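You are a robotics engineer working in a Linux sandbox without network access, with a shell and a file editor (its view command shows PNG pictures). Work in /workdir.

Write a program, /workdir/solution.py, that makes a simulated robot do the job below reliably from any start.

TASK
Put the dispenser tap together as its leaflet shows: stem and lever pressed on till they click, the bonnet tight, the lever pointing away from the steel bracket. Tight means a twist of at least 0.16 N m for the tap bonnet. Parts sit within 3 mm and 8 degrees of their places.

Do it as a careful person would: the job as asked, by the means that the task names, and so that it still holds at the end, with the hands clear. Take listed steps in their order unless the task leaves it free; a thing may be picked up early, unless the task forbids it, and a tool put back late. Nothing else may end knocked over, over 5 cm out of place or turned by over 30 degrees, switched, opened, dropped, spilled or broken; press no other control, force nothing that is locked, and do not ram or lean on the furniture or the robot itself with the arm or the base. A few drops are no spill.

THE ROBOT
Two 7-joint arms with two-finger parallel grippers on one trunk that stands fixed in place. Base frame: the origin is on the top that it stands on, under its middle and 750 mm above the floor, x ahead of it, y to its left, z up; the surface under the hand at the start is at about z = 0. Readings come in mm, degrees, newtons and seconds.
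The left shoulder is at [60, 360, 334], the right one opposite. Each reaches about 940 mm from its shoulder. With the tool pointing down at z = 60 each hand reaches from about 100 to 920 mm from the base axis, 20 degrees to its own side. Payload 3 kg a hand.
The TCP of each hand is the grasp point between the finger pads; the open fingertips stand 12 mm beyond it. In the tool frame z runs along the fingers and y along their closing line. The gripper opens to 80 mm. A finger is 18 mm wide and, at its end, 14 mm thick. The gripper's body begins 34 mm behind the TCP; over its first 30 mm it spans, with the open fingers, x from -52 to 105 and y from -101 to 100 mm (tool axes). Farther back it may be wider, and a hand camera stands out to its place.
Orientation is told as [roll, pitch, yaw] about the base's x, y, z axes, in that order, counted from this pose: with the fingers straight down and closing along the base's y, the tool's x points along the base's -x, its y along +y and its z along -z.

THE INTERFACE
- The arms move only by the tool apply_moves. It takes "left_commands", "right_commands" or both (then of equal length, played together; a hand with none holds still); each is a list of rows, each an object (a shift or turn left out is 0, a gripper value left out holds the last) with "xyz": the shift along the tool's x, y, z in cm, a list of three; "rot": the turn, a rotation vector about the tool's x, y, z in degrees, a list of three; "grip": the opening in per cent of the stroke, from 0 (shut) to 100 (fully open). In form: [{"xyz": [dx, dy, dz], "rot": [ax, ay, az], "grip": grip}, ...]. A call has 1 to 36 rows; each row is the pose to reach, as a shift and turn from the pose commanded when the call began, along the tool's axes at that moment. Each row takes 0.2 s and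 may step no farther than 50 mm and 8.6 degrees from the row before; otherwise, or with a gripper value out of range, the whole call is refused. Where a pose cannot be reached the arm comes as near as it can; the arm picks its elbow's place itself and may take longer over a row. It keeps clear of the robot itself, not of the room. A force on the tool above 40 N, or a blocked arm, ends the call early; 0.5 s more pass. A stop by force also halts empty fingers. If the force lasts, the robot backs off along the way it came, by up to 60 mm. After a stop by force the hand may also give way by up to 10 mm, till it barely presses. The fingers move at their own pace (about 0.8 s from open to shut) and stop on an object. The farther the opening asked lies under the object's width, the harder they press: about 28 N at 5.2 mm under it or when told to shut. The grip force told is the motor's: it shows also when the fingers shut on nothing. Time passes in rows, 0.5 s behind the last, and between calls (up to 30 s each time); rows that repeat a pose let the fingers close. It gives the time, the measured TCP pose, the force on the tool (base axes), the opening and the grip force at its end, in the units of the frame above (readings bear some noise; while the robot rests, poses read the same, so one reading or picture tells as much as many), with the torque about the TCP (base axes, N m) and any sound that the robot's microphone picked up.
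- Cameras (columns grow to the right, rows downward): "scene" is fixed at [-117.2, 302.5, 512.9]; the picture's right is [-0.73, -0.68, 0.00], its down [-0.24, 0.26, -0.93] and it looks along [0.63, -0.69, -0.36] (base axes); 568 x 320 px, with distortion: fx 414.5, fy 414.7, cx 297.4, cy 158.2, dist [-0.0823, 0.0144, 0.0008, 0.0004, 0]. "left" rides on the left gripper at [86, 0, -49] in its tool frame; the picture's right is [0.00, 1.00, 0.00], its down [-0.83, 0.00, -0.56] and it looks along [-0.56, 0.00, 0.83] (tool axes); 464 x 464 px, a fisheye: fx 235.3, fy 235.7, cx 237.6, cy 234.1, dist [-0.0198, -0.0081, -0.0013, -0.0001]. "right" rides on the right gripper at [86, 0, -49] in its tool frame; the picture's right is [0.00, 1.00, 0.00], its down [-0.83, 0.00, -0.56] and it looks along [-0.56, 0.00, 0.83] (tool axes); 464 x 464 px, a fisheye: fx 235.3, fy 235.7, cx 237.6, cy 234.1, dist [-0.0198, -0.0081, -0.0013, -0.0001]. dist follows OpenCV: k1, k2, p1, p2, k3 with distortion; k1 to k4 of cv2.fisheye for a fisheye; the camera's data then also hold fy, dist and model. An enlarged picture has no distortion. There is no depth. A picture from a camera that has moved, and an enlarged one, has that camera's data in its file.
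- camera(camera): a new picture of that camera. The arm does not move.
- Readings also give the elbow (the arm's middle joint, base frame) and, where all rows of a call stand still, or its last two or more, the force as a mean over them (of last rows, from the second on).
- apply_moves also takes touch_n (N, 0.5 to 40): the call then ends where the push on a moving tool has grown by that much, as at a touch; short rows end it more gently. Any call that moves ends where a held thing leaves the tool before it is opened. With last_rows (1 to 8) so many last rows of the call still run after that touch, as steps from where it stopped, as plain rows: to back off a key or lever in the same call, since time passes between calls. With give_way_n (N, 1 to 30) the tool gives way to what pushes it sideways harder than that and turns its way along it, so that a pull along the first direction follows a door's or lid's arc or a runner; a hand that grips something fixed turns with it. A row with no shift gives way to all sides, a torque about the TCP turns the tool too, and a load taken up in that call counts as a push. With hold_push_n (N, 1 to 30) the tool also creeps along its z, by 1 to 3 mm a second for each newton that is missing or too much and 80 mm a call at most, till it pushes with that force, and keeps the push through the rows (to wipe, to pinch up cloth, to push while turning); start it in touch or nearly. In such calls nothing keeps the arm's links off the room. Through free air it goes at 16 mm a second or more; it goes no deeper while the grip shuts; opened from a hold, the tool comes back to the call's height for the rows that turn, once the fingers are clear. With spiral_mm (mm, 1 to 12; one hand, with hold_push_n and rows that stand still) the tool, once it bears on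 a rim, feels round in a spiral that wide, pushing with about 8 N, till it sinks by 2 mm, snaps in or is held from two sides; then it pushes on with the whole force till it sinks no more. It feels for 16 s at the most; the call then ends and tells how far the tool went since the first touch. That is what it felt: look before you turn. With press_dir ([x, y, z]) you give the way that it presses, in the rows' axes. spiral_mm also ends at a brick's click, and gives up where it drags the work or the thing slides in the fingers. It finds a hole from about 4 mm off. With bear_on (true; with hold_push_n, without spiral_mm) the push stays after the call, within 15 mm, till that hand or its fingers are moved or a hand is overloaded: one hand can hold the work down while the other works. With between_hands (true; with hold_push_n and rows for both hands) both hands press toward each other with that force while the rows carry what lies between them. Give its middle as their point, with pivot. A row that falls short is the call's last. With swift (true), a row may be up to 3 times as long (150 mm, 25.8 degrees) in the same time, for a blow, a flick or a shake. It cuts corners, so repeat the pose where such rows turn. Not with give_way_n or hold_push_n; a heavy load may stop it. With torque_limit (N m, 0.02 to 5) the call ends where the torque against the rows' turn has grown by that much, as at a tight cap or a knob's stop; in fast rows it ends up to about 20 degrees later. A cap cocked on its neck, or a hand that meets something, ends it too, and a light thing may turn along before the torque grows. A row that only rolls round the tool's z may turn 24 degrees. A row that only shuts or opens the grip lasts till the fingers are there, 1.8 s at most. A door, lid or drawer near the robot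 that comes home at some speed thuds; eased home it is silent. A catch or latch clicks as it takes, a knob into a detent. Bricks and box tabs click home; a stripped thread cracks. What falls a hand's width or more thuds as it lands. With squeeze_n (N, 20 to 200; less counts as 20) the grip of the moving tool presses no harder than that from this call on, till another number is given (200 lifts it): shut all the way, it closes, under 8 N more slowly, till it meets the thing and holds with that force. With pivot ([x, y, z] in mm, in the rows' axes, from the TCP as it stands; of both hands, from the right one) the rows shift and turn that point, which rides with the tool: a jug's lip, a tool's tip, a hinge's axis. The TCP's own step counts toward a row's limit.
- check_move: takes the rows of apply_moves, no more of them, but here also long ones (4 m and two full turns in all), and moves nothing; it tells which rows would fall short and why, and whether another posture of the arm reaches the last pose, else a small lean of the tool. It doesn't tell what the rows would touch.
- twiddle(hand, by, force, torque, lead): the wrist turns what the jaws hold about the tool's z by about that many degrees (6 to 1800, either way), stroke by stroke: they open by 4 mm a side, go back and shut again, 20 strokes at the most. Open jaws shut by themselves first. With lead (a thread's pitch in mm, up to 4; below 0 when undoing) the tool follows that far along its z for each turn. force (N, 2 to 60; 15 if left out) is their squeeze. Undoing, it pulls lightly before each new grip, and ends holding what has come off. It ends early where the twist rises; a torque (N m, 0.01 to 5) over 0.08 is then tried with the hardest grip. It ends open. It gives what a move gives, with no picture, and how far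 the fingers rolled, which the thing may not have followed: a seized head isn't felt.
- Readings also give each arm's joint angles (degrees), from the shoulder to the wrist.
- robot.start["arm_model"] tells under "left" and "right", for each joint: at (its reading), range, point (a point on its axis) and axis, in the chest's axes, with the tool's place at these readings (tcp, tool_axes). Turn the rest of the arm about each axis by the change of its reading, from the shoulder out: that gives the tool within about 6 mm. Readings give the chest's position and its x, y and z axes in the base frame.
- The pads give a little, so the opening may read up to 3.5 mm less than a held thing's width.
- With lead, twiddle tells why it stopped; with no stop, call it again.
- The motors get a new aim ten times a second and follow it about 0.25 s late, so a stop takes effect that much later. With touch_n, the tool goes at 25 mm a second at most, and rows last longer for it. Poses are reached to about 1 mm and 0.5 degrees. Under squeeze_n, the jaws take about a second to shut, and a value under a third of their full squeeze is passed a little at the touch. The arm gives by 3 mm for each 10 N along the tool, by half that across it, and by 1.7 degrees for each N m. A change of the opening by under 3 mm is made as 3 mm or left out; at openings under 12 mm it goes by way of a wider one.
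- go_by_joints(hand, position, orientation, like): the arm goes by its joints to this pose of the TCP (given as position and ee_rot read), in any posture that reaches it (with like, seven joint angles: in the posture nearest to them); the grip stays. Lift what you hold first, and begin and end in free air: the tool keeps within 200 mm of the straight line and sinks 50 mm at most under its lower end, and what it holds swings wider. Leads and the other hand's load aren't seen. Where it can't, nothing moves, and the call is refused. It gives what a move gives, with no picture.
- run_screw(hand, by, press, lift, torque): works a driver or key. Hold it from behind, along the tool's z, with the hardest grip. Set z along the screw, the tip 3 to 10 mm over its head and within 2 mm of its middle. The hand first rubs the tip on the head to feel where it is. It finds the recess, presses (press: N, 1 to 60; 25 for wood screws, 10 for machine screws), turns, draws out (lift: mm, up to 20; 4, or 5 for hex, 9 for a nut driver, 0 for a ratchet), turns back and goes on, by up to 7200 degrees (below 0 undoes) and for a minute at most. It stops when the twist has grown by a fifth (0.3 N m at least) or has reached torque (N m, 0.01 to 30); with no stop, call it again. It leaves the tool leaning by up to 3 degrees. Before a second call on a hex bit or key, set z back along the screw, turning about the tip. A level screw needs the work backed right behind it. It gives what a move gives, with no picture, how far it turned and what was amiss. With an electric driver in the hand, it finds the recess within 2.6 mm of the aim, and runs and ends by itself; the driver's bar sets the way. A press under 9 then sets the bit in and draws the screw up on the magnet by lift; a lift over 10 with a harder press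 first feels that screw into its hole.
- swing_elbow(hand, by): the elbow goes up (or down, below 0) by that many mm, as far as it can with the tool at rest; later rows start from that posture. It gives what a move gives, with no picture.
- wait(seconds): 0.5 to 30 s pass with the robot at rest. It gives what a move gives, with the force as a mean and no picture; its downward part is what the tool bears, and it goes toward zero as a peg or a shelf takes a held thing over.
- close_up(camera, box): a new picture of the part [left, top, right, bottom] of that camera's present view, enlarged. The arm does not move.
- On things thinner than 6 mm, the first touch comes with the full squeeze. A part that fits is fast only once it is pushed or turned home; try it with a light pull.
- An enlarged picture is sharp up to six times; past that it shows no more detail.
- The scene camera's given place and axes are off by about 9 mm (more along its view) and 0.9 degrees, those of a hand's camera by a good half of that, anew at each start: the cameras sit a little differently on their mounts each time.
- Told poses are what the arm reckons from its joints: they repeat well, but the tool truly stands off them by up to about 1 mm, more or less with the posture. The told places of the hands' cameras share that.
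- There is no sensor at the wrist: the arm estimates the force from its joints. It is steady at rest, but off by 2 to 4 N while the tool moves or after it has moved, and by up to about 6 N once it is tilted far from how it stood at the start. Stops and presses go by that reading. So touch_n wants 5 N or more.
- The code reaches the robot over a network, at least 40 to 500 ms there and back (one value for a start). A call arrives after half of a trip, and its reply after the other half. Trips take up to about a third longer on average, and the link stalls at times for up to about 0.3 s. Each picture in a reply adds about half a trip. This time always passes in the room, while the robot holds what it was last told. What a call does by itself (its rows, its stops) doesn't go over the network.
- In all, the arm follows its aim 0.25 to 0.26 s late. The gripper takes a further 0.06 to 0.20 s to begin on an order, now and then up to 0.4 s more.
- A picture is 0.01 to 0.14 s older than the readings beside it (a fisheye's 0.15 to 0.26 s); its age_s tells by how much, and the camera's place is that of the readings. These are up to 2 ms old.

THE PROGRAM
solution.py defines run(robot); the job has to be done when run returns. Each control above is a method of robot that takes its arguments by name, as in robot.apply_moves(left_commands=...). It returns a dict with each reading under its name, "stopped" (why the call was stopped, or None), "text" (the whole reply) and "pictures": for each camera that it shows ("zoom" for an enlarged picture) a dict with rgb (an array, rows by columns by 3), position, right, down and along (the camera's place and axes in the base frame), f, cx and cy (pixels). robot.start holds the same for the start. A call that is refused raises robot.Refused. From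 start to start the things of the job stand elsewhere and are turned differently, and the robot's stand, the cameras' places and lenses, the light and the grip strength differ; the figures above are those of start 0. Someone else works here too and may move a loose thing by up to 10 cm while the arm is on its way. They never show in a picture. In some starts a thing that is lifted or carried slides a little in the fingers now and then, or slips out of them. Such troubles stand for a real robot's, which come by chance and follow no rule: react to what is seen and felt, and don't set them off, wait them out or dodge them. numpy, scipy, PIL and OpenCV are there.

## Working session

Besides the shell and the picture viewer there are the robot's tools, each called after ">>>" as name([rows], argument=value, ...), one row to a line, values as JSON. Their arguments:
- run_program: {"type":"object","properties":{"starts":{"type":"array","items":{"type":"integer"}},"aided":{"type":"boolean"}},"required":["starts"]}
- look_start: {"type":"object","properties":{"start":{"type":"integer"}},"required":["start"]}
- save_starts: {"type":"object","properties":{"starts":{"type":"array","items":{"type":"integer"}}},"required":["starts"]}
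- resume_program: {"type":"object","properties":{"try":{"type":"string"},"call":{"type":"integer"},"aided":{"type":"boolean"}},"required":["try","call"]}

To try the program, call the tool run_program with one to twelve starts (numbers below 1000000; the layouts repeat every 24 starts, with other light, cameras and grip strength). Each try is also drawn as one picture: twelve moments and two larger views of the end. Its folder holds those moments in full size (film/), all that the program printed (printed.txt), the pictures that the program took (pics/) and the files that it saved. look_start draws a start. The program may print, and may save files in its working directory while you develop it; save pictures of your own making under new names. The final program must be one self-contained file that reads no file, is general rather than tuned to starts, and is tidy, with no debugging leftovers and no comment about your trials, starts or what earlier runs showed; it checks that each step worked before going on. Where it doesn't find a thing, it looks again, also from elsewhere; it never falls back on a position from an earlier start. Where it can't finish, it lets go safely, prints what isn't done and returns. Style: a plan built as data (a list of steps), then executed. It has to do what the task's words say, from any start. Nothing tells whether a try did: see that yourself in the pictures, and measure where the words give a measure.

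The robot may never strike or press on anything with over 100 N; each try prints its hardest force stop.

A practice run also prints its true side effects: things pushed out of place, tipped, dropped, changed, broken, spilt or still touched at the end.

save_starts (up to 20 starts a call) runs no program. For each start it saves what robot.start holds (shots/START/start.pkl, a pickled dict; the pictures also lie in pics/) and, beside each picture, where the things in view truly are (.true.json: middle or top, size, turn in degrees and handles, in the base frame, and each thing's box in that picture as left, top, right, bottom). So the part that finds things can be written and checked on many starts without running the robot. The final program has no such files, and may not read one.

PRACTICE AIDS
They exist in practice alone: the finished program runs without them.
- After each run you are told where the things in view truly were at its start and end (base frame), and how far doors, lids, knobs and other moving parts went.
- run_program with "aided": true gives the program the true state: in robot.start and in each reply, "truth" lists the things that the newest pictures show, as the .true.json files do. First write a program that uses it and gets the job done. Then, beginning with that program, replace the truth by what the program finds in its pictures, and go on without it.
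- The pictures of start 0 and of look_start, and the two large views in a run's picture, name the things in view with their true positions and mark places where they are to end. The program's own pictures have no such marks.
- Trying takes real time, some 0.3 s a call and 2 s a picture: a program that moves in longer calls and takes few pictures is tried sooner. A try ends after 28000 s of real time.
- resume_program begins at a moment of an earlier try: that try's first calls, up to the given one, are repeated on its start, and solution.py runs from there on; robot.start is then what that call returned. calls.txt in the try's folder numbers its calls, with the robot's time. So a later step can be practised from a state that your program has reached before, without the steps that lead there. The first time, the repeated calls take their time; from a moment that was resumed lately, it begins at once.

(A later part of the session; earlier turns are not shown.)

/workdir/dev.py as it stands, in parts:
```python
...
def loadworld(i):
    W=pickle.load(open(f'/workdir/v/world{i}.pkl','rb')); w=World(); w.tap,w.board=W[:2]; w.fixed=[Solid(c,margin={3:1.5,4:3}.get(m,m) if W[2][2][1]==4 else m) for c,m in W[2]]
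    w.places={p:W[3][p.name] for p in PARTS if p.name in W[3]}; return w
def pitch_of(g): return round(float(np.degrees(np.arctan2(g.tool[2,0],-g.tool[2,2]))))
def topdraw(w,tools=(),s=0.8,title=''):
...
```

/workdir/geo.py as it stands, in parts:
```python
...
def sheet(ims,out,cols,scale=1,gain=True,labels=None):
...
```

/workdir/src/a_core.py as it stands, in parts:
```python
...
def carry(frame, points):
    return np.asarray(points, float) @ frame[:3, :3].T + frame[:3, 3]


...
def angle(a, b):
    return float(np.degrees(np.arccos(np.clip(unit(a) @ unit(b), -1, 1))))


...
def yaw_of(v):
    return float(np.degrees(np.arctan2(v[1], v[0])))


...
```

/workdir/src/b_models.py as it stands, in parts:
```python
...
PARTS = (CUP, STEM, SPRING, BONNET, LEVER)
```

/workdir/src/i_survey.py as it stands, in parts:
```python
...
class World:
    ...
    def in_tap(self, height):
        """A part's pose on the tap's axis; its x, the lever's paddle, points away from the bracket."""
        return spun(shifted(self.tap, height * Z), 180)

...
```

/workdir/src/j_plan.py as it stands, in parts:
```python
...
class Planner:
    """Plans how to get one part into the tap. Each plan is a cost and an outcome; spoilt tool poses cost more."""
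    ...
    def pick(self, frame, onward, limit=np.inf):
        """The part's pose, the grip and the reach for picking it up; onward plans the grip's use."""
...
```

```bash
cd /workdir && cat dev.py t5.py t7.py dbg.py exl.py mk.sh ov.py t3.py
```

```text
import sys,glob,pickle,json
for _f in sorted(glob.glob('/workdir/src/[a-z]_*.py')): exec(compile(open(_f).read(),_f,'exec'))
from PIL import Image
from geo import sheet, truth
np.set_printoptions(suppress=True,linewidth=170,precision=2)
def camT(p): return pose(p['position'],Rotation.from_matrix(np.stack([p['right'],p['down'],p['along']],1)).as_matrix())
def draw(view,edges,frame,col=(0,255,0),im=None,s=1):
    if im is None:
        im=view.rgb.astype(np.float32); im=(255*np.clip(im/np.percentile(im,99.5),0,1)**0.7).astype(np.uint8)
        im=cv2.resize(im,None,fx=s,fy=s,interpolation=cv2.INTER_CUBIC)
    P=edges.seen(view,frame)[0]
    for u in view.project(carry(frame,P)):
        u=(u+0.5)*s-0.5
        cv2.circle(im,(int(round(u[0]*16)),int(round(u[1]*16))),10,col,-1,cv2.LINE_AA,4)
    return im
NOM=pose([86,0,-49],Rotation.from_matrix([[0,-0.82645,-0.563],[1,0,0],[0,-0.563,0.82645]]).as_matrix())
def loadrun(r):
    o=pickle.load(open(r+'/out.pkl','rb')); x=np.load(r+'/calib.npy')
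    dl=np.mean([p['position']-p['tcp'][0]-p['tcp'][1]@[86,0,-49] for p in o],0)
    V={}
    for p in o:
        v=View(p,shifted(camT(p),-dl)@pose(x[3:6],turn(x[:3]))); v.pic=p
        V[p['tag']+('F' if 'model' in p else '')]=v
    return V
def loadsurvey(r,mount=None):
    o,tr=pickle.load(open(r+'/out.pkl','rb')); V={}
    for p in o: V.setdefault(p['tag'],[]).append(View(p,p['tool'],p['op'],MOUNT if mount is None else mount))
    return V
_LF=[(637,-391,-89),(607,-359,-80),(568,-400,-83),(624,-409,-86),(599,-202,-88),(607,-305,-90),(617,-472,-98),(608,-225,-100),(645,-400,-89),(635,-456,-92),(581,-241,-82),(623,-368,-85),(636,-307,-91),(596,-290,-94),(610,-320,-90),(629,-257,-88),(616,-295,-87),(621,-243,-89),(601,-229,-88),(567,-390,-91),(604,-220,-100),(594,-285,-84),(577,-336,-86),(542,-268,-86)]
TN={'seal cup':'seal cup','stem':'valve stem','spring':'tap spring','bonnet':'tap bonnet','lever':'blue tap lever'}
def tr(i):
    i%=24; T=truth(i); o={k:np.array(T[v]['centre']) for k,v in TN.items()}
    b={6:(387,-628,-82),11:(248,-503,-65)}.get(i) or (*T['tap parts board']['centre'][:2],T['tap parts board']['yaw'])
    m=T['mill parts board']['centre'] if 'mill parts board' in T else np.array(T['mill spindle']['centre'])+(-55,80,0); o['tap']=np.array([m[0]-9.4,m[1]-300,0]); o['wall']=m[1]-635; o['board']=np.array(b); o['leaflet']=np.array(_LF[i])
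    return o
SUR=sorted(glob.glob('/workdir/runs/01[23]_start*'),key=lambda r:int(r.split('start')[1]))
def stations(i,mount=None):
    V=loadsurvey(SUR[i],pickle.load(open('/workdir/v/mounts.pkl','rb'))[i] if mount is None else mount)
    return [Station(V[f'wide{k}'][0],V[f'tile{k}']) for k in range(3)],V
def crop(v,model,f,p,h=45,s=3):
    u=v.project(p); im=draw(v,model,f,s=s); u=(u*s).astype(int); im=np.pad(im,((400,400),(400,400),(0,0)))
    return im[u[1]+400-s*h:u[1]+400+s*h,u[0]+400-s*h:u[0]+400+s*h]
def loadworld(i):
    W=pickle.load(open(f'/workdir/v/world{i}.pkl','rb')); w=World(); w.tap,w.board=W[:2]; w.fixed=[Solid(c,margin={3:1.5,4:3}.get(m,m) if W[2][2][1]==4 else m) for c,m in W[2]]
    w.places={p:W[3][p.name] for p in PARTS if p.name in W[3]}; return w
def pitch_of(g): return round(float(np.degrees(np.arctan2(g.tool[2,0],-g.tool[2,2]))))
def topdraw(w,tools=(),s=0.8,title=''):
    im=np.full((int(480*s),int(480*s),3),235,np.uint8); ty=w.tap[1,3]
    px=lambda P: np.c_[(ty+120-P[:,1])*s,(580-P[:,0])*s].astype(np.int32)
    def poly(c,col,fill=True):
        h=cv2.convexHull(px(c)); cv2.fillConvexPoly(im,h,col,cv2.LINE_AA) if fill else cv2.polylines(im,[h],True,col,1,cv2.LINE_AA)
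    for so in w.fixed[1:]:
        for c in so.shape.clouds: g=int(200-min(c[:,2].max(),100)); poly(c,(g,g,g))
    for p,col in zip(PARTS,((230,90,20),(0,0,0),(0,160,0),(255,255,120),(30,80,230))):
        if p in w.places:
            for c in p.bulk: poly(carry(w.places[p],c),col)
    for T,op in tools:
        for c in PALM: poly(carry(T,c),(255,0,0),False)
        for sd in (1,-1): poly(carry(T,(FINGER[0]+Y*op/2)*(1,sd,1)),(255,0,255),False)
    cv2.putText(im,str(title),(3,16),0,0.6,(200,0,0),2); return im
from dev import *
import time
for i in map(int,sys.argv[1:]):
    w=loadworld(i); near=np.array([0,-20,0,140,0,40,0.]); o=[]
    for p in PARTS:
        t=time.time(); s=''
        for k in range(3):
            P=Planner(w,p,near,[]); c,r=P.best_pick(w.places[p])
            if r is None: s+='NONE'; break
            same,g,re=r; near=re.joints; s+='%.0f p%d l%d w%d/%d '%(c,pitch_of(g),angle(re.goal[:3,2],-Z),g.width,re.opening)
            a,b=P.fitting(g),P.setting_down(g) if P.fitting(g)[0]>FAIR+REGRIP else NOTHING
            nxt=a[1] if a[0]<=b[0] else b[1][1]
            try: t1=time.time(); s+='r%d/%d '%(len(route(P.solids,re.joints,nxt.joints,g.width,carry(inverse(g.tool),p.skin))),time.time()-t1)
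            except Failed: s+='ROUTE '
            near=nxt.joints
            if a[0]<=b[0]: break
            w.places[p]=b[1][0]; s+='> '
        o.append('%s %s %ds'%(p.name[:4],s,time.time()-t))
        w.places[p]=w.in_tap(p.seat)
    print(i,' | '.join(o),flush=True)
from dev import *
import time,collections
ims=[]
_pf=posture_for; C=collections.Counter()
def posture_for(s,t,n):
    r=_pf(s,t,n); C['posture ok' if r[0]<np.inf else 'posture bad']+=1; return r
_rf=reach_for
def reach_for(solids,tool,up,widths,give,near):
    g=hand_gap(solids,descent(tool,up,[give]),widths[0],1); C['best']=max(C.get('best',-9),round(g,1)); C['n']+=1; C['pass1']+=g>=0.4
    return _rf(solids,tool,up,widths,give,near)
import dev; dev.posture_for=posture_for; dev.reach_for=reach_for
for a in sys.argv[1:]:
    i,k=map(int,a.split(':')); w=loadworld(i); p=PARTS[k]; C.clear()
    for q in PARTS[:k]: w.places[q]=w.in_tap(q.seat)
    P=Planner(w,p,np.array([0,-20,0,140,0,40,0.]),[]); c,r=P.pick(w.places[p],lambda g:(0,None))
    f=w.places[p]; print(i,p.name,carry(f,p.middle),'low %.1f'%carry(f,p.skin)[:,2].min(),'tilt %.0f'%angle(f[:3,2],Z),c,r and (pitch_of(r[1]),r[1].width),dict(C))
    ims.append(topdraw(w,[(r[2].goal,r[2].opening)] if r else [],title=a,s=0.9))
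sheet(ims,'v/m1.png',4,gain=False)


# ================================================================ development overlay
import pickle, time, traceback
np.set_printoptions(suppress=True,linewidth=200,precision=1)
LOG=open('log.txt','w')
def log(*a): print(*a,file=LOG); LOG.flush()
NCALL=[0]; CROPS=[]
def overlay(view,pairs,label):
    im=view.rgb.astype(np.float32); im=(255*np.clip(im/np.percentile(im,99.5),0,1)**0.7).astype(np.uint8)
    for (model,frame),col in zip(pairs,((0,255,0),(255,0,255),(255,255,0))):
        for u in view.project(carry(frame,model.seen(view,frame)[0])):
            cv2.circle(im,(int(round(u[0]*16)),int(round(u[1]*16))),10,col,-1,cv2.LINE_AA,4)
    n=len(CROPS); CROPS.append(n)
    cv2.putText(im,'%d %s'%(n,label),(4,18),0,0.6,(0,0,0),4); cv2.putText(im,'%d %s'%(n,label),(4,18),0,0.6,(255,255,0),1)
    cv2.imwrite('o%03d.jpg'%n,im[...,::-1])
    pickle.dump(dict(pic={k:v for k,v in view.picture.items()},tool=view.tool,op=view.opening,camera=view.camera,frames=[f for m,f in pairs],label=label),open('o%03d.pkl'%n,'wb'))
    return n
class Spy:
    def __init__(s,r): s.r=r; s.start=r.start if 'right' in r.start.get('pictures',{}) else {**r.wait(seconds=0.5),'pictures':r.camera(camera='right')['pictures']}; s.Refused=r.Refused; s.truth={}
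    def __getattr__(s,name):
        f=getattr(s.r,name)
        def g(**k):
            r=f(**k); NCALL[0]+=1
            for t in r.get('truth',[]) or []: s.truth[t['name']]=t
            if name not in('camera','close_up','check_move'):
                o={a:b for a,b in k.items() if a not in('right_commands','left_commands','hand','position','orientation','like')}
                x=[l for l in r['text'].split('\n') if l and not l.strip().startswith(('left','right_','chest','clock','truth','right joints allow','stopped in'))]
                q=np.array(r['right_joint angles']); dev=' dev %.0f'%abs(q-k['like']).max() if k.get('like') else ''
                log('#%d t%.0f'%(NCALL[0],r['clock']),name[:5],len(k.get('right_commands',[])),o or '','p',np.array(r['right_position']),'q',q.round().astype(int),'F',np.array(r['right_wrist_force']),'Tz',r['right_torque'][2],'op',r['right_opening'],r['right_grip_force'],dev,(r['stopped'] or '').replace('(right hand)','')[:75],' / '.join(x)[:400])
            return r
        return g
def pz(part,f): return '%s mid %s tilt %.1f az %.0f yaw %.1f'%(part.name,carry(f,part.middle),angle(f[:3,2],Z),yaw_of(f[:3,2]),yaw_of(f[:3,0]))
_fh=fit_held
def fit_held(part,view,guess,grip):
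    f,s=_fh(part,view,guess,grip); n=overlay(view,[(part.shape,f)],'held %.2f'%s)
    a,b=inverse(view.tool)@guess,inverse(view.tool)@f
    log('  o%d held'%n,pz(part,f),'sup %.2f'%s,'point',carry(b,grip.point),'moved',carry(b,grip.point)-carry(a,grip.point),difference(a,b)[3:]); return f,s
_ol=or_leaning
def or_leaning(part,views,frame,support):
    f,s=_ol(part,views,frame,support)
    if len(views)==1: log('  o%d look'%overlay(views[0],[(part.shape,f)],'look %.2f'%s),pz(part,f),'sup %.2f'%s)
    return f,s
_rd=World.read
def _read(self,st):
    _rd(self,st); log('SURVEY tap',self.tap[:3,3],*['\n    '+pz(p,f) for p,f in self.places.items()])
World.read=_read
def pitch_of(g): return round(float(np.degrees(np.arctan2(g.tool[2,0],-g.tool[2,2]))))
_gr=Worker.grasp
def _grasp(self,part,grip,reach):
    log('GRASP',part.name,'point',grip.point,'w',grip.width,'pitch',pitch_of(grip),'lean %.0f'%angle(reach.goal[:3,2],-Z),'goal',reach.goal[:3,3],'open %.1f'%reach.opening,'q',reach.joints.round())
    return _gr(self,part,grip,reach)
Worker.grasp=_grasp
import functools
def tru(w,n):
    t=w.robot.truth.get(n); log('  TRUTH',t and {k:t[k] for k in ('name','centre','tilt','yaw','foot_top_z') if k in t})
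def fetch(w,p):
    S=w.world.solids(p); seat=w.world.seat(p)
    fitting=functools.cache(lambda g: plan_fitting(S,p,seat,g,w.arm.joints))
    c,(g,re)=plan_pick(S,p,w.world.places[p],lambda g: fitting(g)[0],w.arm.joints)
    w.grasp(p,g,re); w.look_at_held()
def aim(w,p,re,h):
    """held part h above its seat, lined up by one picture"""
    a=w.arm
    for k in range(2):
        seat=w.world.seat(p); f=a.tool@inverse(w.grip.tool)
        want=pose(seat[:3,3]+h*Z,swing(f[:3,2],Z)@f[:3,:3] if p.round else seat[:3,:3])
        a.settle(want@w.grip.tool)
        f=a.tool@inverse(w.grip.tool)
        v=w.view_of(np.vstack([carry(f,p.skin),carry(w.world.tap,lathe((16,55),(16,RIM)))]),6,p)
        f,s=fit_held(p,v,f,w.grip); w.grip=w.grip.like(inverse(f)@a.tool)
        v.blockers=[v.blockers[0],(p.shape,f)]+[(q.shape,w.world.places[q]) for q in w.world.seated]
        t,s=fit(TAP,[v],w.world.tap,springs(2,2,0.5,0.05,0.05,0.3),[2,1.3,1,0.7,0.5])
        log('  o%d tap'%overlay(v,[(TAP,t)],'tap %.2f'%s),difference(w.world.tap,t),round(s,2)); w.world.tap=t
    seat=w.world.seat(p); f=a.tool@inverse(w.grip.tool)
    want=pose(seat[:3,3]+h*Z,swing(f[:3,2],Z)@f[:3,:3] if p.round else seat[:3,:3])
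    a.settle(want@w.grip.tool)
def bring(w,p,h):
    c,re=plan_fitting(w.world.solids(p),p,w.world.seat(p),w.grip,w.arm.joints); log('FIT',c,re.goal[:3,3],re.joints.round())
    w.travel(re.joints); aim(w,p,re,h); return re
def snap(w,label):
    v=w.view_of(carry(w.world.tap,lathe((20,55),(20,105))),6,None); overlay(v,[],label)
    for n in ('tap bonnet','blue tap lever'):
        if w.robot.truth.get(n) and w.robot.truth[n]['centre'][2]>40: tru(w,n)
def letgo(w,p,re):
    w.arm.open(re.opening); w.arm.move(shifted(w.arm.tool,Z*35),6); w.part=None
    w.world.places[p]=w.world.seat(p); w.world.seated.append(p); snap(w,'after')
def low(w): return (w.arm.tool@inverse(w.grip.tool))[2,3]
def start(robot):
    robot=Spy(robot); w=Worker(robot)
    up=(400-robot.start['left_position'][2])/10
    robot.apply_moves(left_commands=[{'xyz':[0,0,-up*(i+1)/4]} for i in range(4)]); robot.go_by_joints(hand='left',position=[500,250,400],orientation=[0,0,0])
    w.first_survey(); return w

def resume(robot,path,seated):
    robot=Spy(robot); w=Worker(robot); m,w.world.tap,w.world.board,fx,pl=pickle.load(open(path,'rb')); w.eye.mount=m
    w.world.fixed=[Solid(c,margin=k) for c,k in fx]; w.world.places={p:pl[p.name] for p in PARTS if p.name in pl}; w.world.seated=list(seated); return w
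def save(w,name='state.pkl'):
    pickle.dump((w.eye.mount,w.world.tap,w.world.board,[(s.shape.clouds,s.margin) for s in w.world.fixed],{p.name:f for p,f in w.world.places.items()}),open(name,'wb'))
    pickle.dump(None if w.part is None else (w.part.name,w.grip.point,w.grip.tool,w.grip.width),open('grip'+name,'wb')); log('calls',NCALL)
def scene(w,label):
    r=w.robot; p=r.start['pictures'].get('scene') or SC.setdefault('p',None) or r.camera(camera='scene')['pictures']['scene']; SC['p']=p
    v=(w.world.tap[:3,3]+Z*70-p['position'])@np.c_[p['right'],p['down'],p['along']]; u=v[:2]/v[2]; u=u*(1-0.08*u@u)*p['f']+(p['cx'],p['cy'])
    z=r.close_up(camera='scene',box=[int(u[0]-44),int(u[1]-38),int(u[0]+44),int(u[1]+38)])['pictures']['zoom']
    n=len(CROPS); CROPS.append(n); im=z['rgb'].copy(); cv2.putText(im,'%d %s'%(n,label),(4,18),0,0.6,(255,255,0),1); cv2.imwrite('o%03d.jpg'%n,cv2.resize(im,(464,int(464*im.shape[0]/im.shape[1])))[...,::-1])
    pickle.dump(dict(pic=z,tool=w.arm.tool,op=w.arm.opening,truth=dict(r.truth)),open('o%03d.pkl'%n,'wb'))
    for n in ('tap bonnet','blue tap lever'):
        if w.robot.truth.get(n) and w.robot.truth[n]['centre'][2]>60: tru(w,n)
SC={}
#!/bin/bash
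# mk.sh [extra files]: builds solution.py
cd /workdir; cat src/[a-z]_*.py "$@" > solution.py; python3 -m py_compile solution.py
import sys,glob,cv2,numpy as np
from geo import sheet
r=sorted(glob.glob('runs/%03d_start%s'%(int(sys.argv[1]),sys.argv[2])))[0]
fs=sorted(glob.glob(r+'/o*.jpg'))
if len(sys.argv)>3 and sys.argv[3]!='all':
    ids=[k for a in sys.argv[3].split(',') for k in (range(int(a.split('-')[0]),int(a.split('-')[1])+1) if '-' in a else [int(a)])]
    fs=[fs[k] for k in ids if k<len(fs)]
sc=float(sys.argv[4]) if len(sys.argv)>4 else 0.6
sheet([cv2.imread(f)[...,::-1] for f in fs],'v/m1.png',min(len(fs),int(1900/464/sc)),scale=sc,gain=False)
from dev import *
import time
C=pickle.load(open('v/calib.pkl','rb')); ims=[]
for i in map(int,sys.argv[1:]):
    S,V=stations(i,C[i][0]); T=tr(i); t=time.time()
    w=World(); w.tap=C[i][1]; w.read(S)
    print(i,round(time.time()-t),[(int(np.linalg.norm(carry(w.places[p],p.middle)-T[p.name])),round(angle(w.places[p][:3,2],Z))) if p in w.places else None for p in PARTS],flush=True)
    pickle.dump((w.tap,w.board,[(s.shape.clouds,s.margin) for s in w.fixed],{p.name:f for p,f in w.places.items()}),open(f'v/world{i}.pkl','wb'))
```

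```bash
cd /workdir && cat > t7.py <<'EOF'
from dev import *
import time,collections
ims=[]
for a in sys.argv[1:]:
    i,k=map(int,a.split(':')); w=loadworld(i); p=PARTS[k]
    for q in PARTS[:k]: w.places[q]=w.in_tap(q.seat)
    t=time.time()
    P=Planner(w,p,np.array([0,-20,0,140,0,40,0.]),[]); c,r=P.pick(w.places[p],lambda g:(0,None))
    f=w.places[p]; print(i,p.name,carry(f,p.middle),'low %.1f'%carry(f,p.skin)[:,2].min(),'tilt %.0f az %.0f yaw %.0f'%(angle(f[:3,2],Z),yaw_of(f[:3,2]),yaw_of(f[:3,0])),'wall %.0f'%w.fixed[1].high[1],c,r and (pitch_of(r[1]),r[1].width),round(time.time()-t))
    ims.append(topdraw(w,[(r[2].goal,r[2].opening)] if r else [],title=a,s=1.2))
sheet(ims,'v/m1.png',3,gain=False)
EOF
OMP_NUM_THREADS=1 python3 t7.py 7:1 18:1 22:1 10:4 14:4 13:3
```

```text
7 stem [ 338.41 -487.94    6.06] low -0.0 tilt 98 az -28 yaw 152 wall -541 inf None 1
18 stem [ 503.39 -493.94    6.09] low -0.0 tilt 98 az 12 yaw -168 wall -539 inf None 1
22 stem [ 438.03 -502.48    6.03] low -0.1 tilt 98 az -91 yaw 89 wall -638 inf None 1
10 lever [ 419.61 -441.38    5.92] low -0.0 tilt 22 az 78 yaw 78 wall -535 inf None 1
14 lever [ 447.54 -468.92    5.81] low -0.1 tilt 22 az 75 yaw 75 wall -541 inf None 1
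13 bonnet [ 438.19 -498.06   10.47] low 0.1 tilt 0 az 59 yaw 4 wall -540 inf None 1
```

View /workdir/v/m1.png

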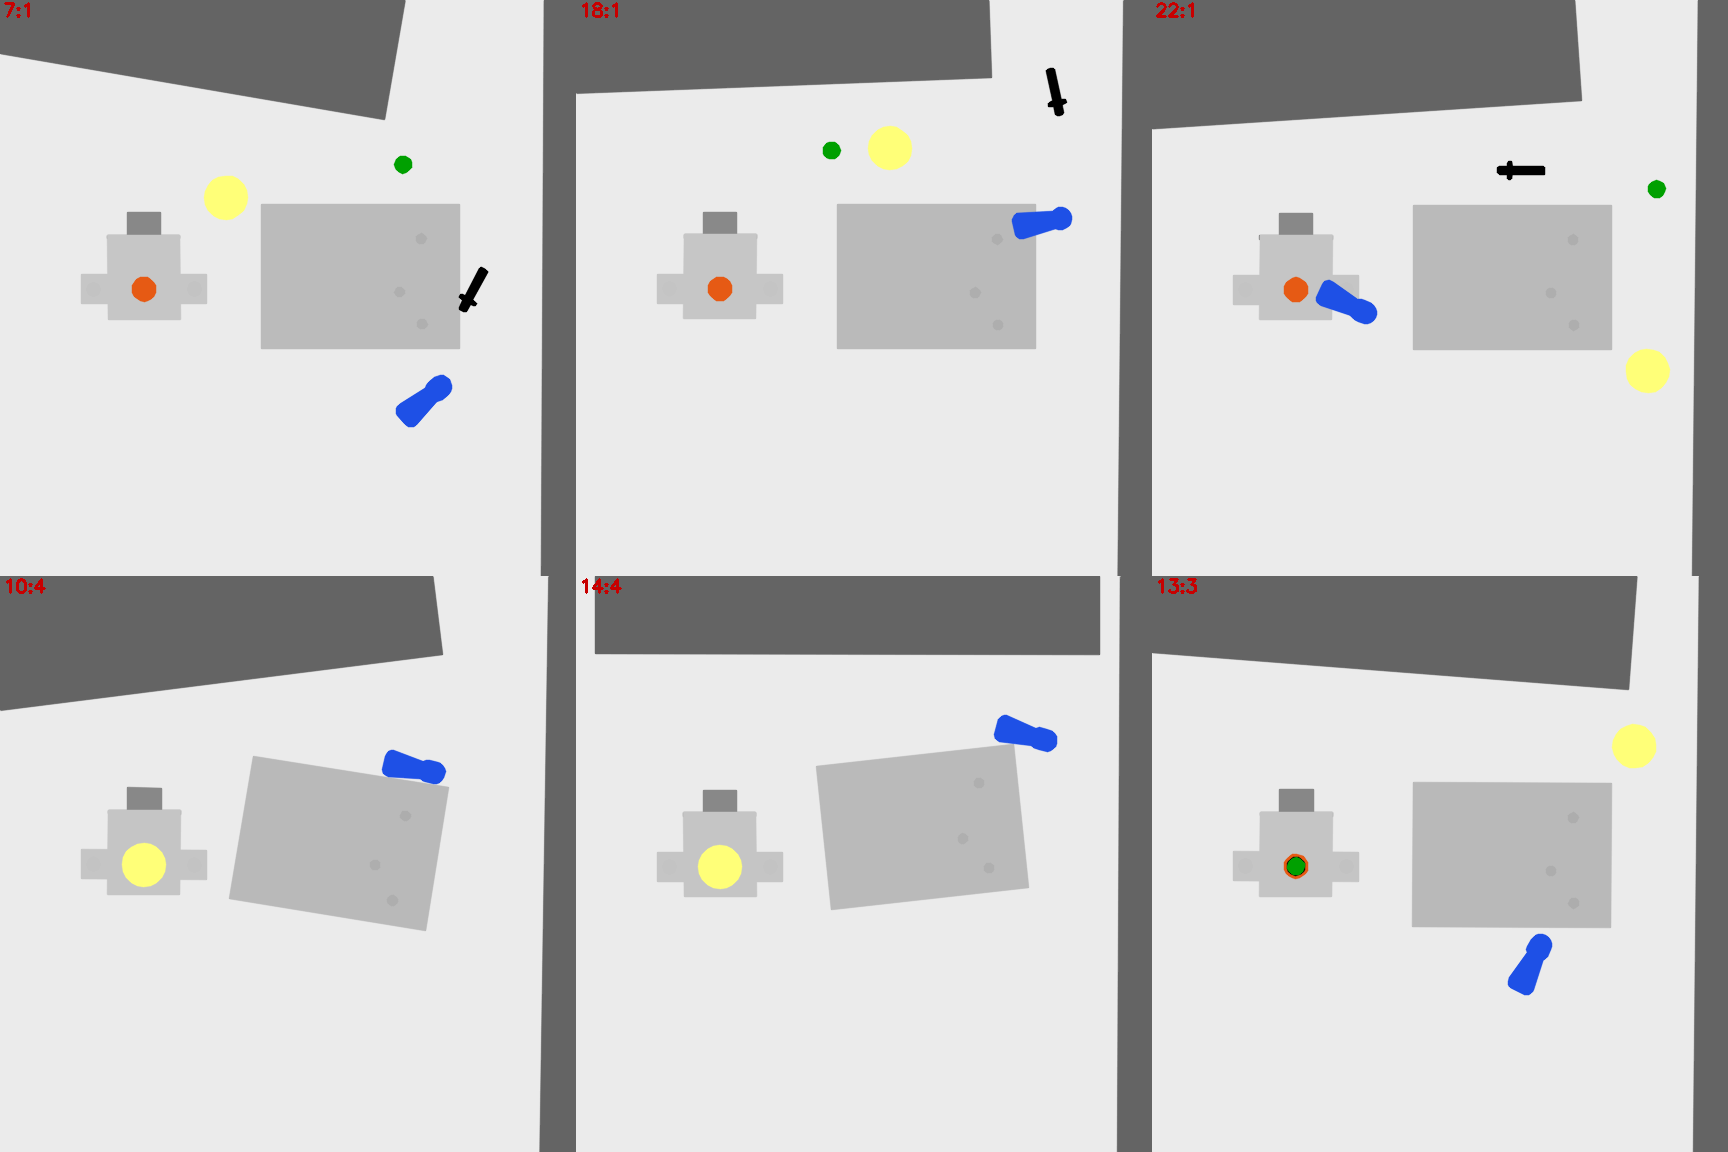

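View /workdir/start0/pics/000_scene.png

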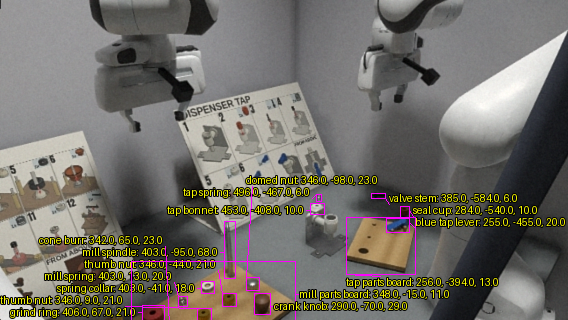

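```bash
cd /workdir && cat ex6.py ex9.py; ls runs | tail -12; grep -v "go_by" runs/016_start16/log.txt | cut -c1-190 | head -90
```

```text
import functools
def tru(w,n):
    t=w.robot.truth.get(n); log('  TRUTH',t and {k:t[k] for k in ('name','centre','tilt','yaw','foot_top_z') if k in t})
def fetch(w,p):
    S=w.world.solids(p); seat=w.world.seat(p)
    fitting=functools.cache(lambda g: plan_fitting(S,p,seat,g,w.arm.joints))
    c,(g,re)=plan_pick(S,p,w.world.places[p],lambda g: fitting(g)[0],w.arm.joints)
    w.grasp(p,g,re); w.look_at_held()
def aim(w,p,re,h):
    """held part h above its seat, lined up by one picture"""
    a=w.arm
    for k in range(2):
        seat=w.world.seat(p); f=a.tool@inverse(w.grip.tool)
        want=pose(seat[:3,3]+h*Z,swing(f[:3,2],Z)@f[:3,:3] if p.round else seat[:3,:3])
        a.settle(want@w.grip.tool)
        f=a.tool@inverse(w.grip.tool)
        v=w.view_of(np.vstack([carry(f,p.skin),carry(w.world.tap,lathe((16,55),(16,RIM)))]),6,p)
        f,s=fit_held(p,v,f,w.grip); w.grip=w.grip.like(inverse(f)@a.tool)
        v.blockers=[v.blockers[0],(p.shape,f)]+[(q.shape,w.world.places[q]) for q in w.world.seated]
        t,s=fit(TAP,[v],w.world.tap,springs(2,2,0.5,0.05,0.05,0.3),[2,1.3,1,0.7,0.5])
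        log('  o%d tap'%overlay(v,[(TAP,t)],'tap %.2f'%s),difference(w.world.tap,t),round(s,2)); w.world.tap=t
    seat=w.world.seat(p); f=a.tool@inverse(w.grip.tool)
    want=pose(seat[:3,3]+h*Z,swing(f[:3,2],Z)@f[:3,:3] if p.round else seat[:3,:3])
    a.settle(want@w.grip.tool)
def bring(w,p,h):
    c,re=plan_fitting(w.world.solids(p),p,w.world.seat(p),w.grip,w.arm.joints); log('FIT',c,re.goal[:3,3],re.joints.round())
    w.travel(re.joints); aim(w,p,re,h); return re
def snap(w,label):
    v=w.view_of(carry(w.world.tap,lathe((20,55),(20,105))),6,None); overlay(v,[],label)
    for n in ('seal cup','valve stem','tap spring','tap bonnet','blue tap lever'):
        if w.robot.truth.get(n) and w.robot.truth[n]['centre'][2]>40: tru(w,n)
def letgo(w,p,re):
    w.arm.open(re.opening); w.arm.move(shifted(w.arm.tool,Z*35),6); w.part=None
    w.world.places[p]=w.world.seat(p); w.world.seated.append(p); snap(w,'after')
def low(w): return (w.arm.tool@inverse(w.grip.tool))[2,3]
def start(robot):
    robot=Spy(robot); w=Worker(robot)
    up=(400-robot.start['left_position'][2])/10
    robot.apply_moves(left_commands=[{'xyz':[0,0,-up*(i+1)/4]} for i in range(4)]); robot.go_by_joints(hand='left',position=[500,250,400],orientation=[0,0,0])
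    w.first_survey(); return w
def run(robot):
    w=start(robot); a=w.arm
    fetch(w,CUP); re=bring(w,CUP,30); a.move(shifted(a.tool,Z*(re.goal[2,3]-a.tool[2,3])),3,touch_n=7); letgo(w,CUP,re)
    fetch(w,STEM); re=bring(w,STEM,16)
    a.move(shifted(a.tool,-Z*20),2,touch_n=6); log('low',low(w)); snap(w,'touch')
    for k in range(6):
        a.play([shifted(a.tool,-Z*1.5)]*3); log('low',low(w))
        if abs(a.force).max()>30: break
    snap(w,'pressed'); letgo(w,STEM,re)
    fetch(w,SPRING); re=bring(w,SPRING,32); a.move(shifted(a.tool,Z*(re.goal[2,3]-a.tool[2,3])),3,touch_n=7); letgo(w,SPRING,re)
    pickle.dump((w.eye.mount,w.world.tap,w.world.board,[(s.shape.clouds,s.margin) for s in w.world.fixed],{p.name:f for p,f in w.world.places.items()}),open('state.pkl','wb'))
    log('calls',NCALL)

def run(robot):
    w=resume(robot,'/workdir/runs/019_start16/state2.pkl',[CUP,STEM,SPRING,BONNET]); a=w.arm
    w.world.places[BONNET]=w.world.seat(BONNET); w.world.tap[:2,3]=(338.3,-214.9)
    for p in (CUP,STEM,SPRING,BONNET): w.world.places[p]=w.world.seat(p)
    a.shift(Z*45)
    fetch(w,LEVER)
    re=bring(w,LEVER,17); save(w)
    a.shift(-Z*20,2,touch_n=5); log('low',low(w)); snap(w,'touch'); scene(w,'touch')
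    for k in range(14):
        a.shift(-Z*1.2); log('low',low(w))
        if abs(a.force).max()>28: break
    snap(w,'pressed'); a.open(re.opening); a.shift(Z*35); snap(w,'after'); scene(w,'after')
013_start45
013_start46
013_start47
014_start16
015_start16
016_start16
017_start16
018_start16
019_start16
020_start16
021_start16
022_start16
```

```bash
cd /workdir && for r in 014 015; do echo == $r; grep -v "go_by" runs/${r}_start16/log.txt | cut -c1-175 | tail -75; done | head -110; cat ex8.py | head -60
```

```text
== 014
#80 t109 apply 3  p [ 404.1 -302.    33.2] q [ -22   16   29  157   42   15 -142] F [-0.5  0.5  1. ] Tz -0.14 op 17.2 0.0   right joints allow a turn about the tool's z of: [2
#81 t111 apply 9 {'touch_n': 7} p [ 403.7 -302.7   14.8] q [ -22   21   29  156   42   12 -144] F [-0.2  0.9  1.4] Tz -0.01 op 17.2 0.0   right joints allow a turn about the t
#82 t112 apply 2  p [ 403.6 -302.7   14.8] q [ -22   21   29  156   42   12 -144] F [-0.2  0.8  1.3] Tz -0.02 op 5.7 31.7   right joints allow a turn about the tool's z of: [2
#83 t115 apply 10  p [ 404.2 -302.1   59.7] q [ -22   10   29  159   40   21 -139] F [-0.8  0.5 -1.6] Tz 0.05 op 5.7 31.7   right joints allow a turn about the tool's z of: [2
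  o10 held stem mid [ 400.8 -291.7   51.7] tilt 97.2 az -72 yaw 110.9 sup 0.79 point [-0.4 -0.   9.6] moved [-1.1  0.4 -0. ] [-0.1  0.8 -0.2]
FIT 1.4199999999999997 [ 342.4 -223.5   85.4] [  7.  20. -12. 145.  55.  91.  11.]
#90 t126 apply 7  p [ 342.3 -222.9  101.8] q [  6  25 -10 143  56  89   8] F [-0.3 -0.4  1.5] Tz -0.04 op 5.7 32.2   right joints allow a turn about the tool's z of: [110.0, -
#91 t128 apply 3  p [ 343.1 -223.8  100.8] q [  6  25 -10 143  56  89   8] F [-0.4 -0.9  1.3] Tz -0.19 op 5.7 32.1   right joints allow a turn about the tool's z of: [110.0, -
#92 t129 apply 3  p [ 341.7 -223.4  101.4] q [  6  25 -10 144  56  89   8] F [ 0.4 -1.   0.5] Tz -0.25 op 5.7 32.0   right joints allow a turn about the tool's z of: [110.0, -
  o11 held stem mid [ 336.3 -214.    88. ] tilt 2.4 az 118 yaw 120.0 sup 0.83 point [-3.6  0.1 12.1] moved [-3.2  0.1  2.5] [ 0.  -2.4  0. ]
  o12 tap [ 0.2  0.4 -0.1  0.  -0.  -0. ] 0.62
#94 t131 apply 3  p [ 343.9 -225.5  104.3] q [  5  26 -10 142  56  91   7] F [-0.2  0.4 -2.2] Tz -0.17 op 5.7 32.0   right joints allow a turn about the tool's z of: [110.0, -
#95 t132 apply 3  p [ 343.3 -224.2  104.3] q [  5  26 -10 142  56  91   8] F [-0.3 -0.4 -1.7] Tz -0.33 op 5.7 31.4   right joints allow a turn about the tool's z of: [110.0, -
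#96 t134 apply 3  p [ 343.8 -225.3  105.5] q [  5  26 -10 142  56  92   8] F [-0.7  0.5 -2.1] Tz -0.26 op 5.7 32.1   right joints allow a turn about the tool's z of: [110.0, -
  o13 held stem mid [ 338.2 -215.5   92.7] tilt 0.2 az 4 yaw 120.0 sup 0.83 point [-3.4  0.1 11.9] moved [ 0.2  0.  -0.1] [0.1 0.  0.1]
  o14 tap [-0.1 -0.1 -0.   0.   0.   0. ] 0.6
#98 t136 apply 3  p [ 343.2 -224.4  103.7] q [  5  26 -10 142  56  91   7] F [ 0.9 -1.  -1.7] Tz -0.15 op 5.7 31.4   right joints allow a turn about the tool's z of: [110.0, -
#99 t137 apply 3  p [ 343.9 -225.5  104.6] q [  5  26 -10 142  56  91   7] F [ 0.2 -0.3 -1.8] Tz -0.11 op 5.7 31.9   right joints allow a turn about the tool's z of: [110.0, -
#100 t138 apply 3  p [ 343.3 -224.6  103.5] q [  5  26 -10 142  56  91   7] F [ 0.7  0.3 -0.5] Tz -0.16 op 5.7 31.9   right joints allow a turn about the tool's z of: [110.0, 
#101 t141 apply 13 {'touch_n': 6} p [ 343.4 -224.    87.5] q [  5  30 -10 141  56  90   6] F [ 0.1 -1.4  3. ] Tz -0.05 op 5.7 32.6  stopped in row 11 (right hand): the force o
low 55.28027026588791
  TRUTH {'name': 'seal cup', 'centre': [338.0, -214.0, 56.0], 'tilt': 1, 'yaw': 41.0, 'foot_top_z': [46.0, 66.0]}
  TRUTH {'name': 'valve stem', 'centre': [339.0, -215.0, 78.0], 'tilt': 2, 'yaw': -67.0, 'foot_top_z': [58.0, 98.0]}
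#103 t143 apply 3  p [ 343.1 -224.2   87.3] q [  5  29 -10 141  56  90   6] F [ 0.2 -1.   6.6] Tz -0.11 op 5.7 32.0   right joints allow a turn about the tool's z of: [120.0, 
low 55.04046416044435
#104 t144 apply 3  p [ 343.3 -224.1   87.1] q [  5  30 -10 141  56  90   6] F [ 0.1 -1.2 12.7] Tz -0.08 op 5.7 31.8   right joints allow a turn about the tool's z of: [120.0, 
low 54.87958504840405
#105 t146 apply 3  p [ 343.  -224.3   86.9] q [  5  30 -10 141  56  90   6] F [ 0.3 -0.8 16.5] Tz -0.1 op 5.7 31.7   right joints allow a turn about the tool's z of: [120.0, -
low 54.699384283791915
#106 t147 apply 3  p [ 343.5 -224.3   86. ] q [  5  30  -9 141  56  90   5] F [ 0.4 -0.7 21.2] Tz -0.04 op 5.7 31.9   right joints allow a turn about the tool's z of: [120.0, 
low 53.81931744338205
#107 t148 apply 3  p [ 343.4 -224.3   85.7] q [  4  30  -9 141  56  91   5] F [ 0.4 -0.5 24.6] Tz -0.02 op 5.7 32.2   right joints allow a turn about the tool's z of: [120.0, 
low 53.53931881414975
#108 t150 apply 3  p [ 343.5 -224.3   84.4] q [  4  30  -9 141  56  91   5] F [ 0.9  0.7 24.6] Tz 0.1 op 5.7 31.5   right joints allow a turn about the tool's z of: [120.0, -2
low 52.23937623620666
  TRUTH {'name': 'seal cup', 'centre': [338.0, -215.0, 56.0], 'tilt': 1, 'yaw': 41.0, 'foot_top_z': [45.0, 66.0]}
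  TRUTH {'name': 'valve stem', 'centre': [339.0, -215.0, 76.0], 'tilt': 1, 'yaw': -67.0, 'foot_top_z': [57.0, 96.0]}
#110 t152 apply 2  p [ 343.6 -224.4   84.8] q [  4  30  -9 141  56  91   5] F [1.1 0.8 0.7] Tz 0.08 op 16.6 0.1   right joints allow a turn about the tool's z of: [120.0, -220
#111 t154 apply 8  p [ 343.  -225.2  113.2] q [  5  25 -10 143  55  91   8] F [-1.1  1.2 -3.5] Tz -0.29 op 16.6 0.0   right joints allow a turn about the tool's z of: [110.0, 
  TRUTH {'name': 'seal cup', 'centre': [338.0, -215.0, 56.0], 'tilt': 0, 'yaw': 41.0, 'foot_top_z': [46.0, 66.0]}
  TRUTH {'name': 'valve stem', 'centre': [338.0, -215.0, 77.0], 'tilt': 0, 'yaw': -67.0, 'foot_top_z': [57.0, 96.0]}
GRASP spring point [0.  0.  7.5] w 14 pitch 15 lean 15 goal [ 448.8 -448.    14.3] open 24.0 q [  26.   19.  -42.  159.  -36.   -7. -111.]
#113 t160 apply 2  p [ 343.  -225.2  113.1] q [  5  25 -10 143  55  91   8] F [-0.7  1.  -3.4] Tz -0.3 op 23.7 0.0   right joints allow a turn about the tool's z of: [110.0, -
  o18 look spring mid [ 448.7 -449.5    5.2] tilt 5.4 az -41 yaw -3.3 sup 0.62
#122 t174 apply 3  p [ 447.3 -448.3   58.4] q [  27   19  -44  159  -41   -8 -107] F [-1.2  1.2  0.3] Tz 0.04 op 23.7 0.0   right joints allow a turn about the tool's z of: [3
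#123 t175 apply 5  p [ 447.  -448.    33.1] q [  26   26  -41  157  -40  -13 -106] F [-1.   0.7  0.9] Tz 0.0 op 23.7 0.0   right joints allow a turn about the tool's z of: [34
  o19 look spring mid [ 447.7 -448.5    3.8] tilt 8.2 az -49 yaw -9.5 sup 0.77
#125 t177 apply 3  p [ 447.3 -446.7   30.2] q [  26   27  -41  157  -39  -13 -105] F [-1.4  0.2  1.4] Tz 0.1 op 23.7 0.1   right joints allow a turn about the tool's z of: [34
#126 t179 apply 3  p [ 445.9 -447.7   30.1] q [  25   27  -40  157  -40  -14 -106] F [-0.2  0.8 -0.2] Tz -0.04 op 23.7 0.0   right joints allow a turn about the tool's z of: [
#127 t180 apply 3  p [ 446.7 -447.4   30.2] q [  25   27  -40  157  -40  -14 -106] F [-0.9  0.3 -0.3] Tz -0.01 op 23.7 0.1   right joints allow a turn about the tool's z of: [
#128 t182 apply 9 {'touch_n': 7} p [ 446.2 -446.9   13.5] q [  26   32  -40  156  -38  -17 -105] F [-1.5  1.1  0.5] Tz -0.02 op 23.7 0.0  stopped in row 9 (right hand): the fo
#129 t184 apply 2  p [ 446.2 -446.9   13.5] q [  26   32  -40  156  -38  -17 -105] F [-1.5  1.1  0.6] Tz -0.02 op 12.7 31.4   right joints allow a turn about the tool's z of: 
#130 t187 apply 10  p [ 446.4 -447.5   56.6] q [  28   20  -44  159  -41   -9 -107] F [-2.1  0.6 -1.9] Tz -0.13 op 12.7 32.1   right joints allow a turn about the tool's z of:
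  o20 held spring mid [ 446.1 -447.4   44. ] tilt 9.7 az -55 yaw -10.0 sup 0.86 point [-3.   0.2 10.7] moved [-3.1  0.2  2.1] [ 0.8 -1.4  0.9]
FIT 0.6462470813892212 [ 339.6 -214.9   86.3] [126.  21. -95. 153.  27.  59. -20.]
#135 t195 apply 5  p [ 339.9 -214.7  117.1] q [120  20 -89 153  27  56 -20] F [-0.7  1.2  2.3] Tz -0.07 op 12.7 32.0   right joints allow a turn about the tool's z of: [150.0,
#136 t197 apply 3  p [ 339.2 -214.9  117.1] q [120  20 -89 154  27  56 -20] F [0.  1.2 2.4] Tz -0.15 op 12.7 31.0   right joints allow a turn about the tool's z of: [150.0, -2
#137 t198 apply 3  p [ 339.3 -214.9  117. ] q [119  20 -88 153  27  56 -20] F [0.2 1.  1.9] Tz -0.16 op 12.7 31.8   right joints allow a turn about the tool's z of: [150.0, -2
  o21 held spring mid [ 335.5 -216.4  108.3] tilt 10.5 az -159 yaw -120.3 sup 0.91 point [0.9 0.1 8.4] moved [ 3.8 -0.1 -2.3] [  0.6 -10.9   0.7]
  o22 tap [ 1.   0.1  1.3  0.  -0.  -0.4] 0.66
#139 t200 apply 5  p [ 344.5 -213.   114.3] q [100  24 -72 145  26  68 -21] F [-2.9  0.4  0.4] Tz -0.14 op 12.7 31.4   right joints allow a turn about the tool's z of: [160.0,
#140 t202 apply 3  p [ 344.5 -212.9  114.2] q [100  25 -71 144  26  69 -21] F [-2.2  1.1  0.5] Tz -0.09 op 12.7 31.9   right joints allow a turn about the tool's z of: [160.0,
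#141 t203 apply 3  p [ 343.5 -213.5  114.4] q [100  24 -72 145  26  68 -21] F [-1.8  1.9  0.4] Tz -0.08 op 12.7 31.7   right joints allow a turn about the tool's z of: [160.0,
  o23 held spring mid [ 338.3 -215.5  106.5] tilt 0.4 az -137 yaw -120.9 sup 0.87 point [0.8 0.1 8.5] moved [-0. -0.  0.] [ 0.  -0.2 -0.1]
  o24 tap [-0.1 -0.2  0.2 -0.  -0.   0.1] 0.7
#143 t205 apply 3  p [ 344.6 -212.9  113. ] q [100  25 -71 144  26  69 -21] F [-1.9  1.5  1.2] Tz -0.06 op 12.7 32.3   right joints allow a turn about the tool's z of: [160.0,
#144 t206 apply 3  p [ 343.6 -213.5  114.5] q [100  24 -71 144  26  69 -21] F [-2.2  2.7  0.1] Tz 0.0 op 12.7 31.7   right joints allow a turn about the tool's z of: [160.0, -
#145 t208 apply 3  p [ 343.5 -213.5  114.5] q [100  24 -72 145  26  68 -21] F [-1.9  2.6  0.3] Tz 0.06 op 12.7 32.3   right joints allow a turn about the tool's z of: [160.0, 
#146 t209 apply 12 {'touch_n': 7} p [ 343.8 -213.1  109.5] q [ 99  25 -70 145  26  68 -21] F [-1.1  1.   1.8] Tz -0.12 op 12.7 31.6  stopped in row 4 (right hand): the force o
#147 t211 apply 2  p [ 343.8 -213.2  109.6] q [ 99  25 -70 145  26  68 -21] F [-1.1  1.   1.7] Tz -0.13 op 23.9 0.0   right joints allow a turn about the tool's z of: [160.0, 
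#148 t213 apply 8  p [ 344.  -212.8  144.6] q [109  18 -82 145  20  71 -16] F [-1.5  1.  -2.4] Tz -0.26 op 23.9 0.2   right joints allow a turn about the tool's z of: [160.0, 
  TRUTH {'name': 'seal cup', 'centre': [338.0, -215.0, 56.0], 'tilt': 0, 'yaw': 40.0, 'foot_top_z': [46.0, 66.0]}
  TRUTH {'name': 'valve stem', 'centre': [338.0, -215.0, 77.0], 'tilt': 0, 'yaw': -68.0, 'foot_top_z': [57.0, 96.0]}
  TRUTH {'name': 'tap spring', 'centre': [339.0, -215.0, 74.0], 'tilt': 0, 'yaw': 60.0, 'foot_top_z': [68.0, 80.0]}
calls [149]
== 015

def run(robot):
    w=resume(robot,'/workdir/runs/017_start16/state2.pkl',[CUP,STEM,SPRING]); a=w.arm
    a.open(46); a.shift(Z*35); w.world.places[BONNET]=w.world.seat(BONNET); snap(w,'released'); 
    w.world.places[STEM]=w.world.seat(STEM)
    g=[g for g in BONNET.grips if pitch_of(g)==0][0]
    S=w.world.fixed
    for sp in range(0,360,30):
        T=spun(w.world.seat(BONNET),sp)@g.tool; c,j=posture_for(S,[shifted(T,Z*30),T],a.joints); log(sp,c,j)
    c,re=plan_fitting(S,BONNET,w.world.seat(BONNET),g,a.joints); log('FIT',c,re.goal[:3,3],re.joints.round())
    w.travel(re.joints); a.move(shifted(re.goal,Z*8)); a.settle(re.goal); snap(w,'around'); save(w)
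    for k in range(8):
        r=w.robot.twiddle(hand='right',by=180,lead=2,torque=0.2); a.note(r); log(r['text'][-400:]); snap(w,'tw%d'%k)
        if r['stopped']: break
    save(w,'state2.pkl')
```

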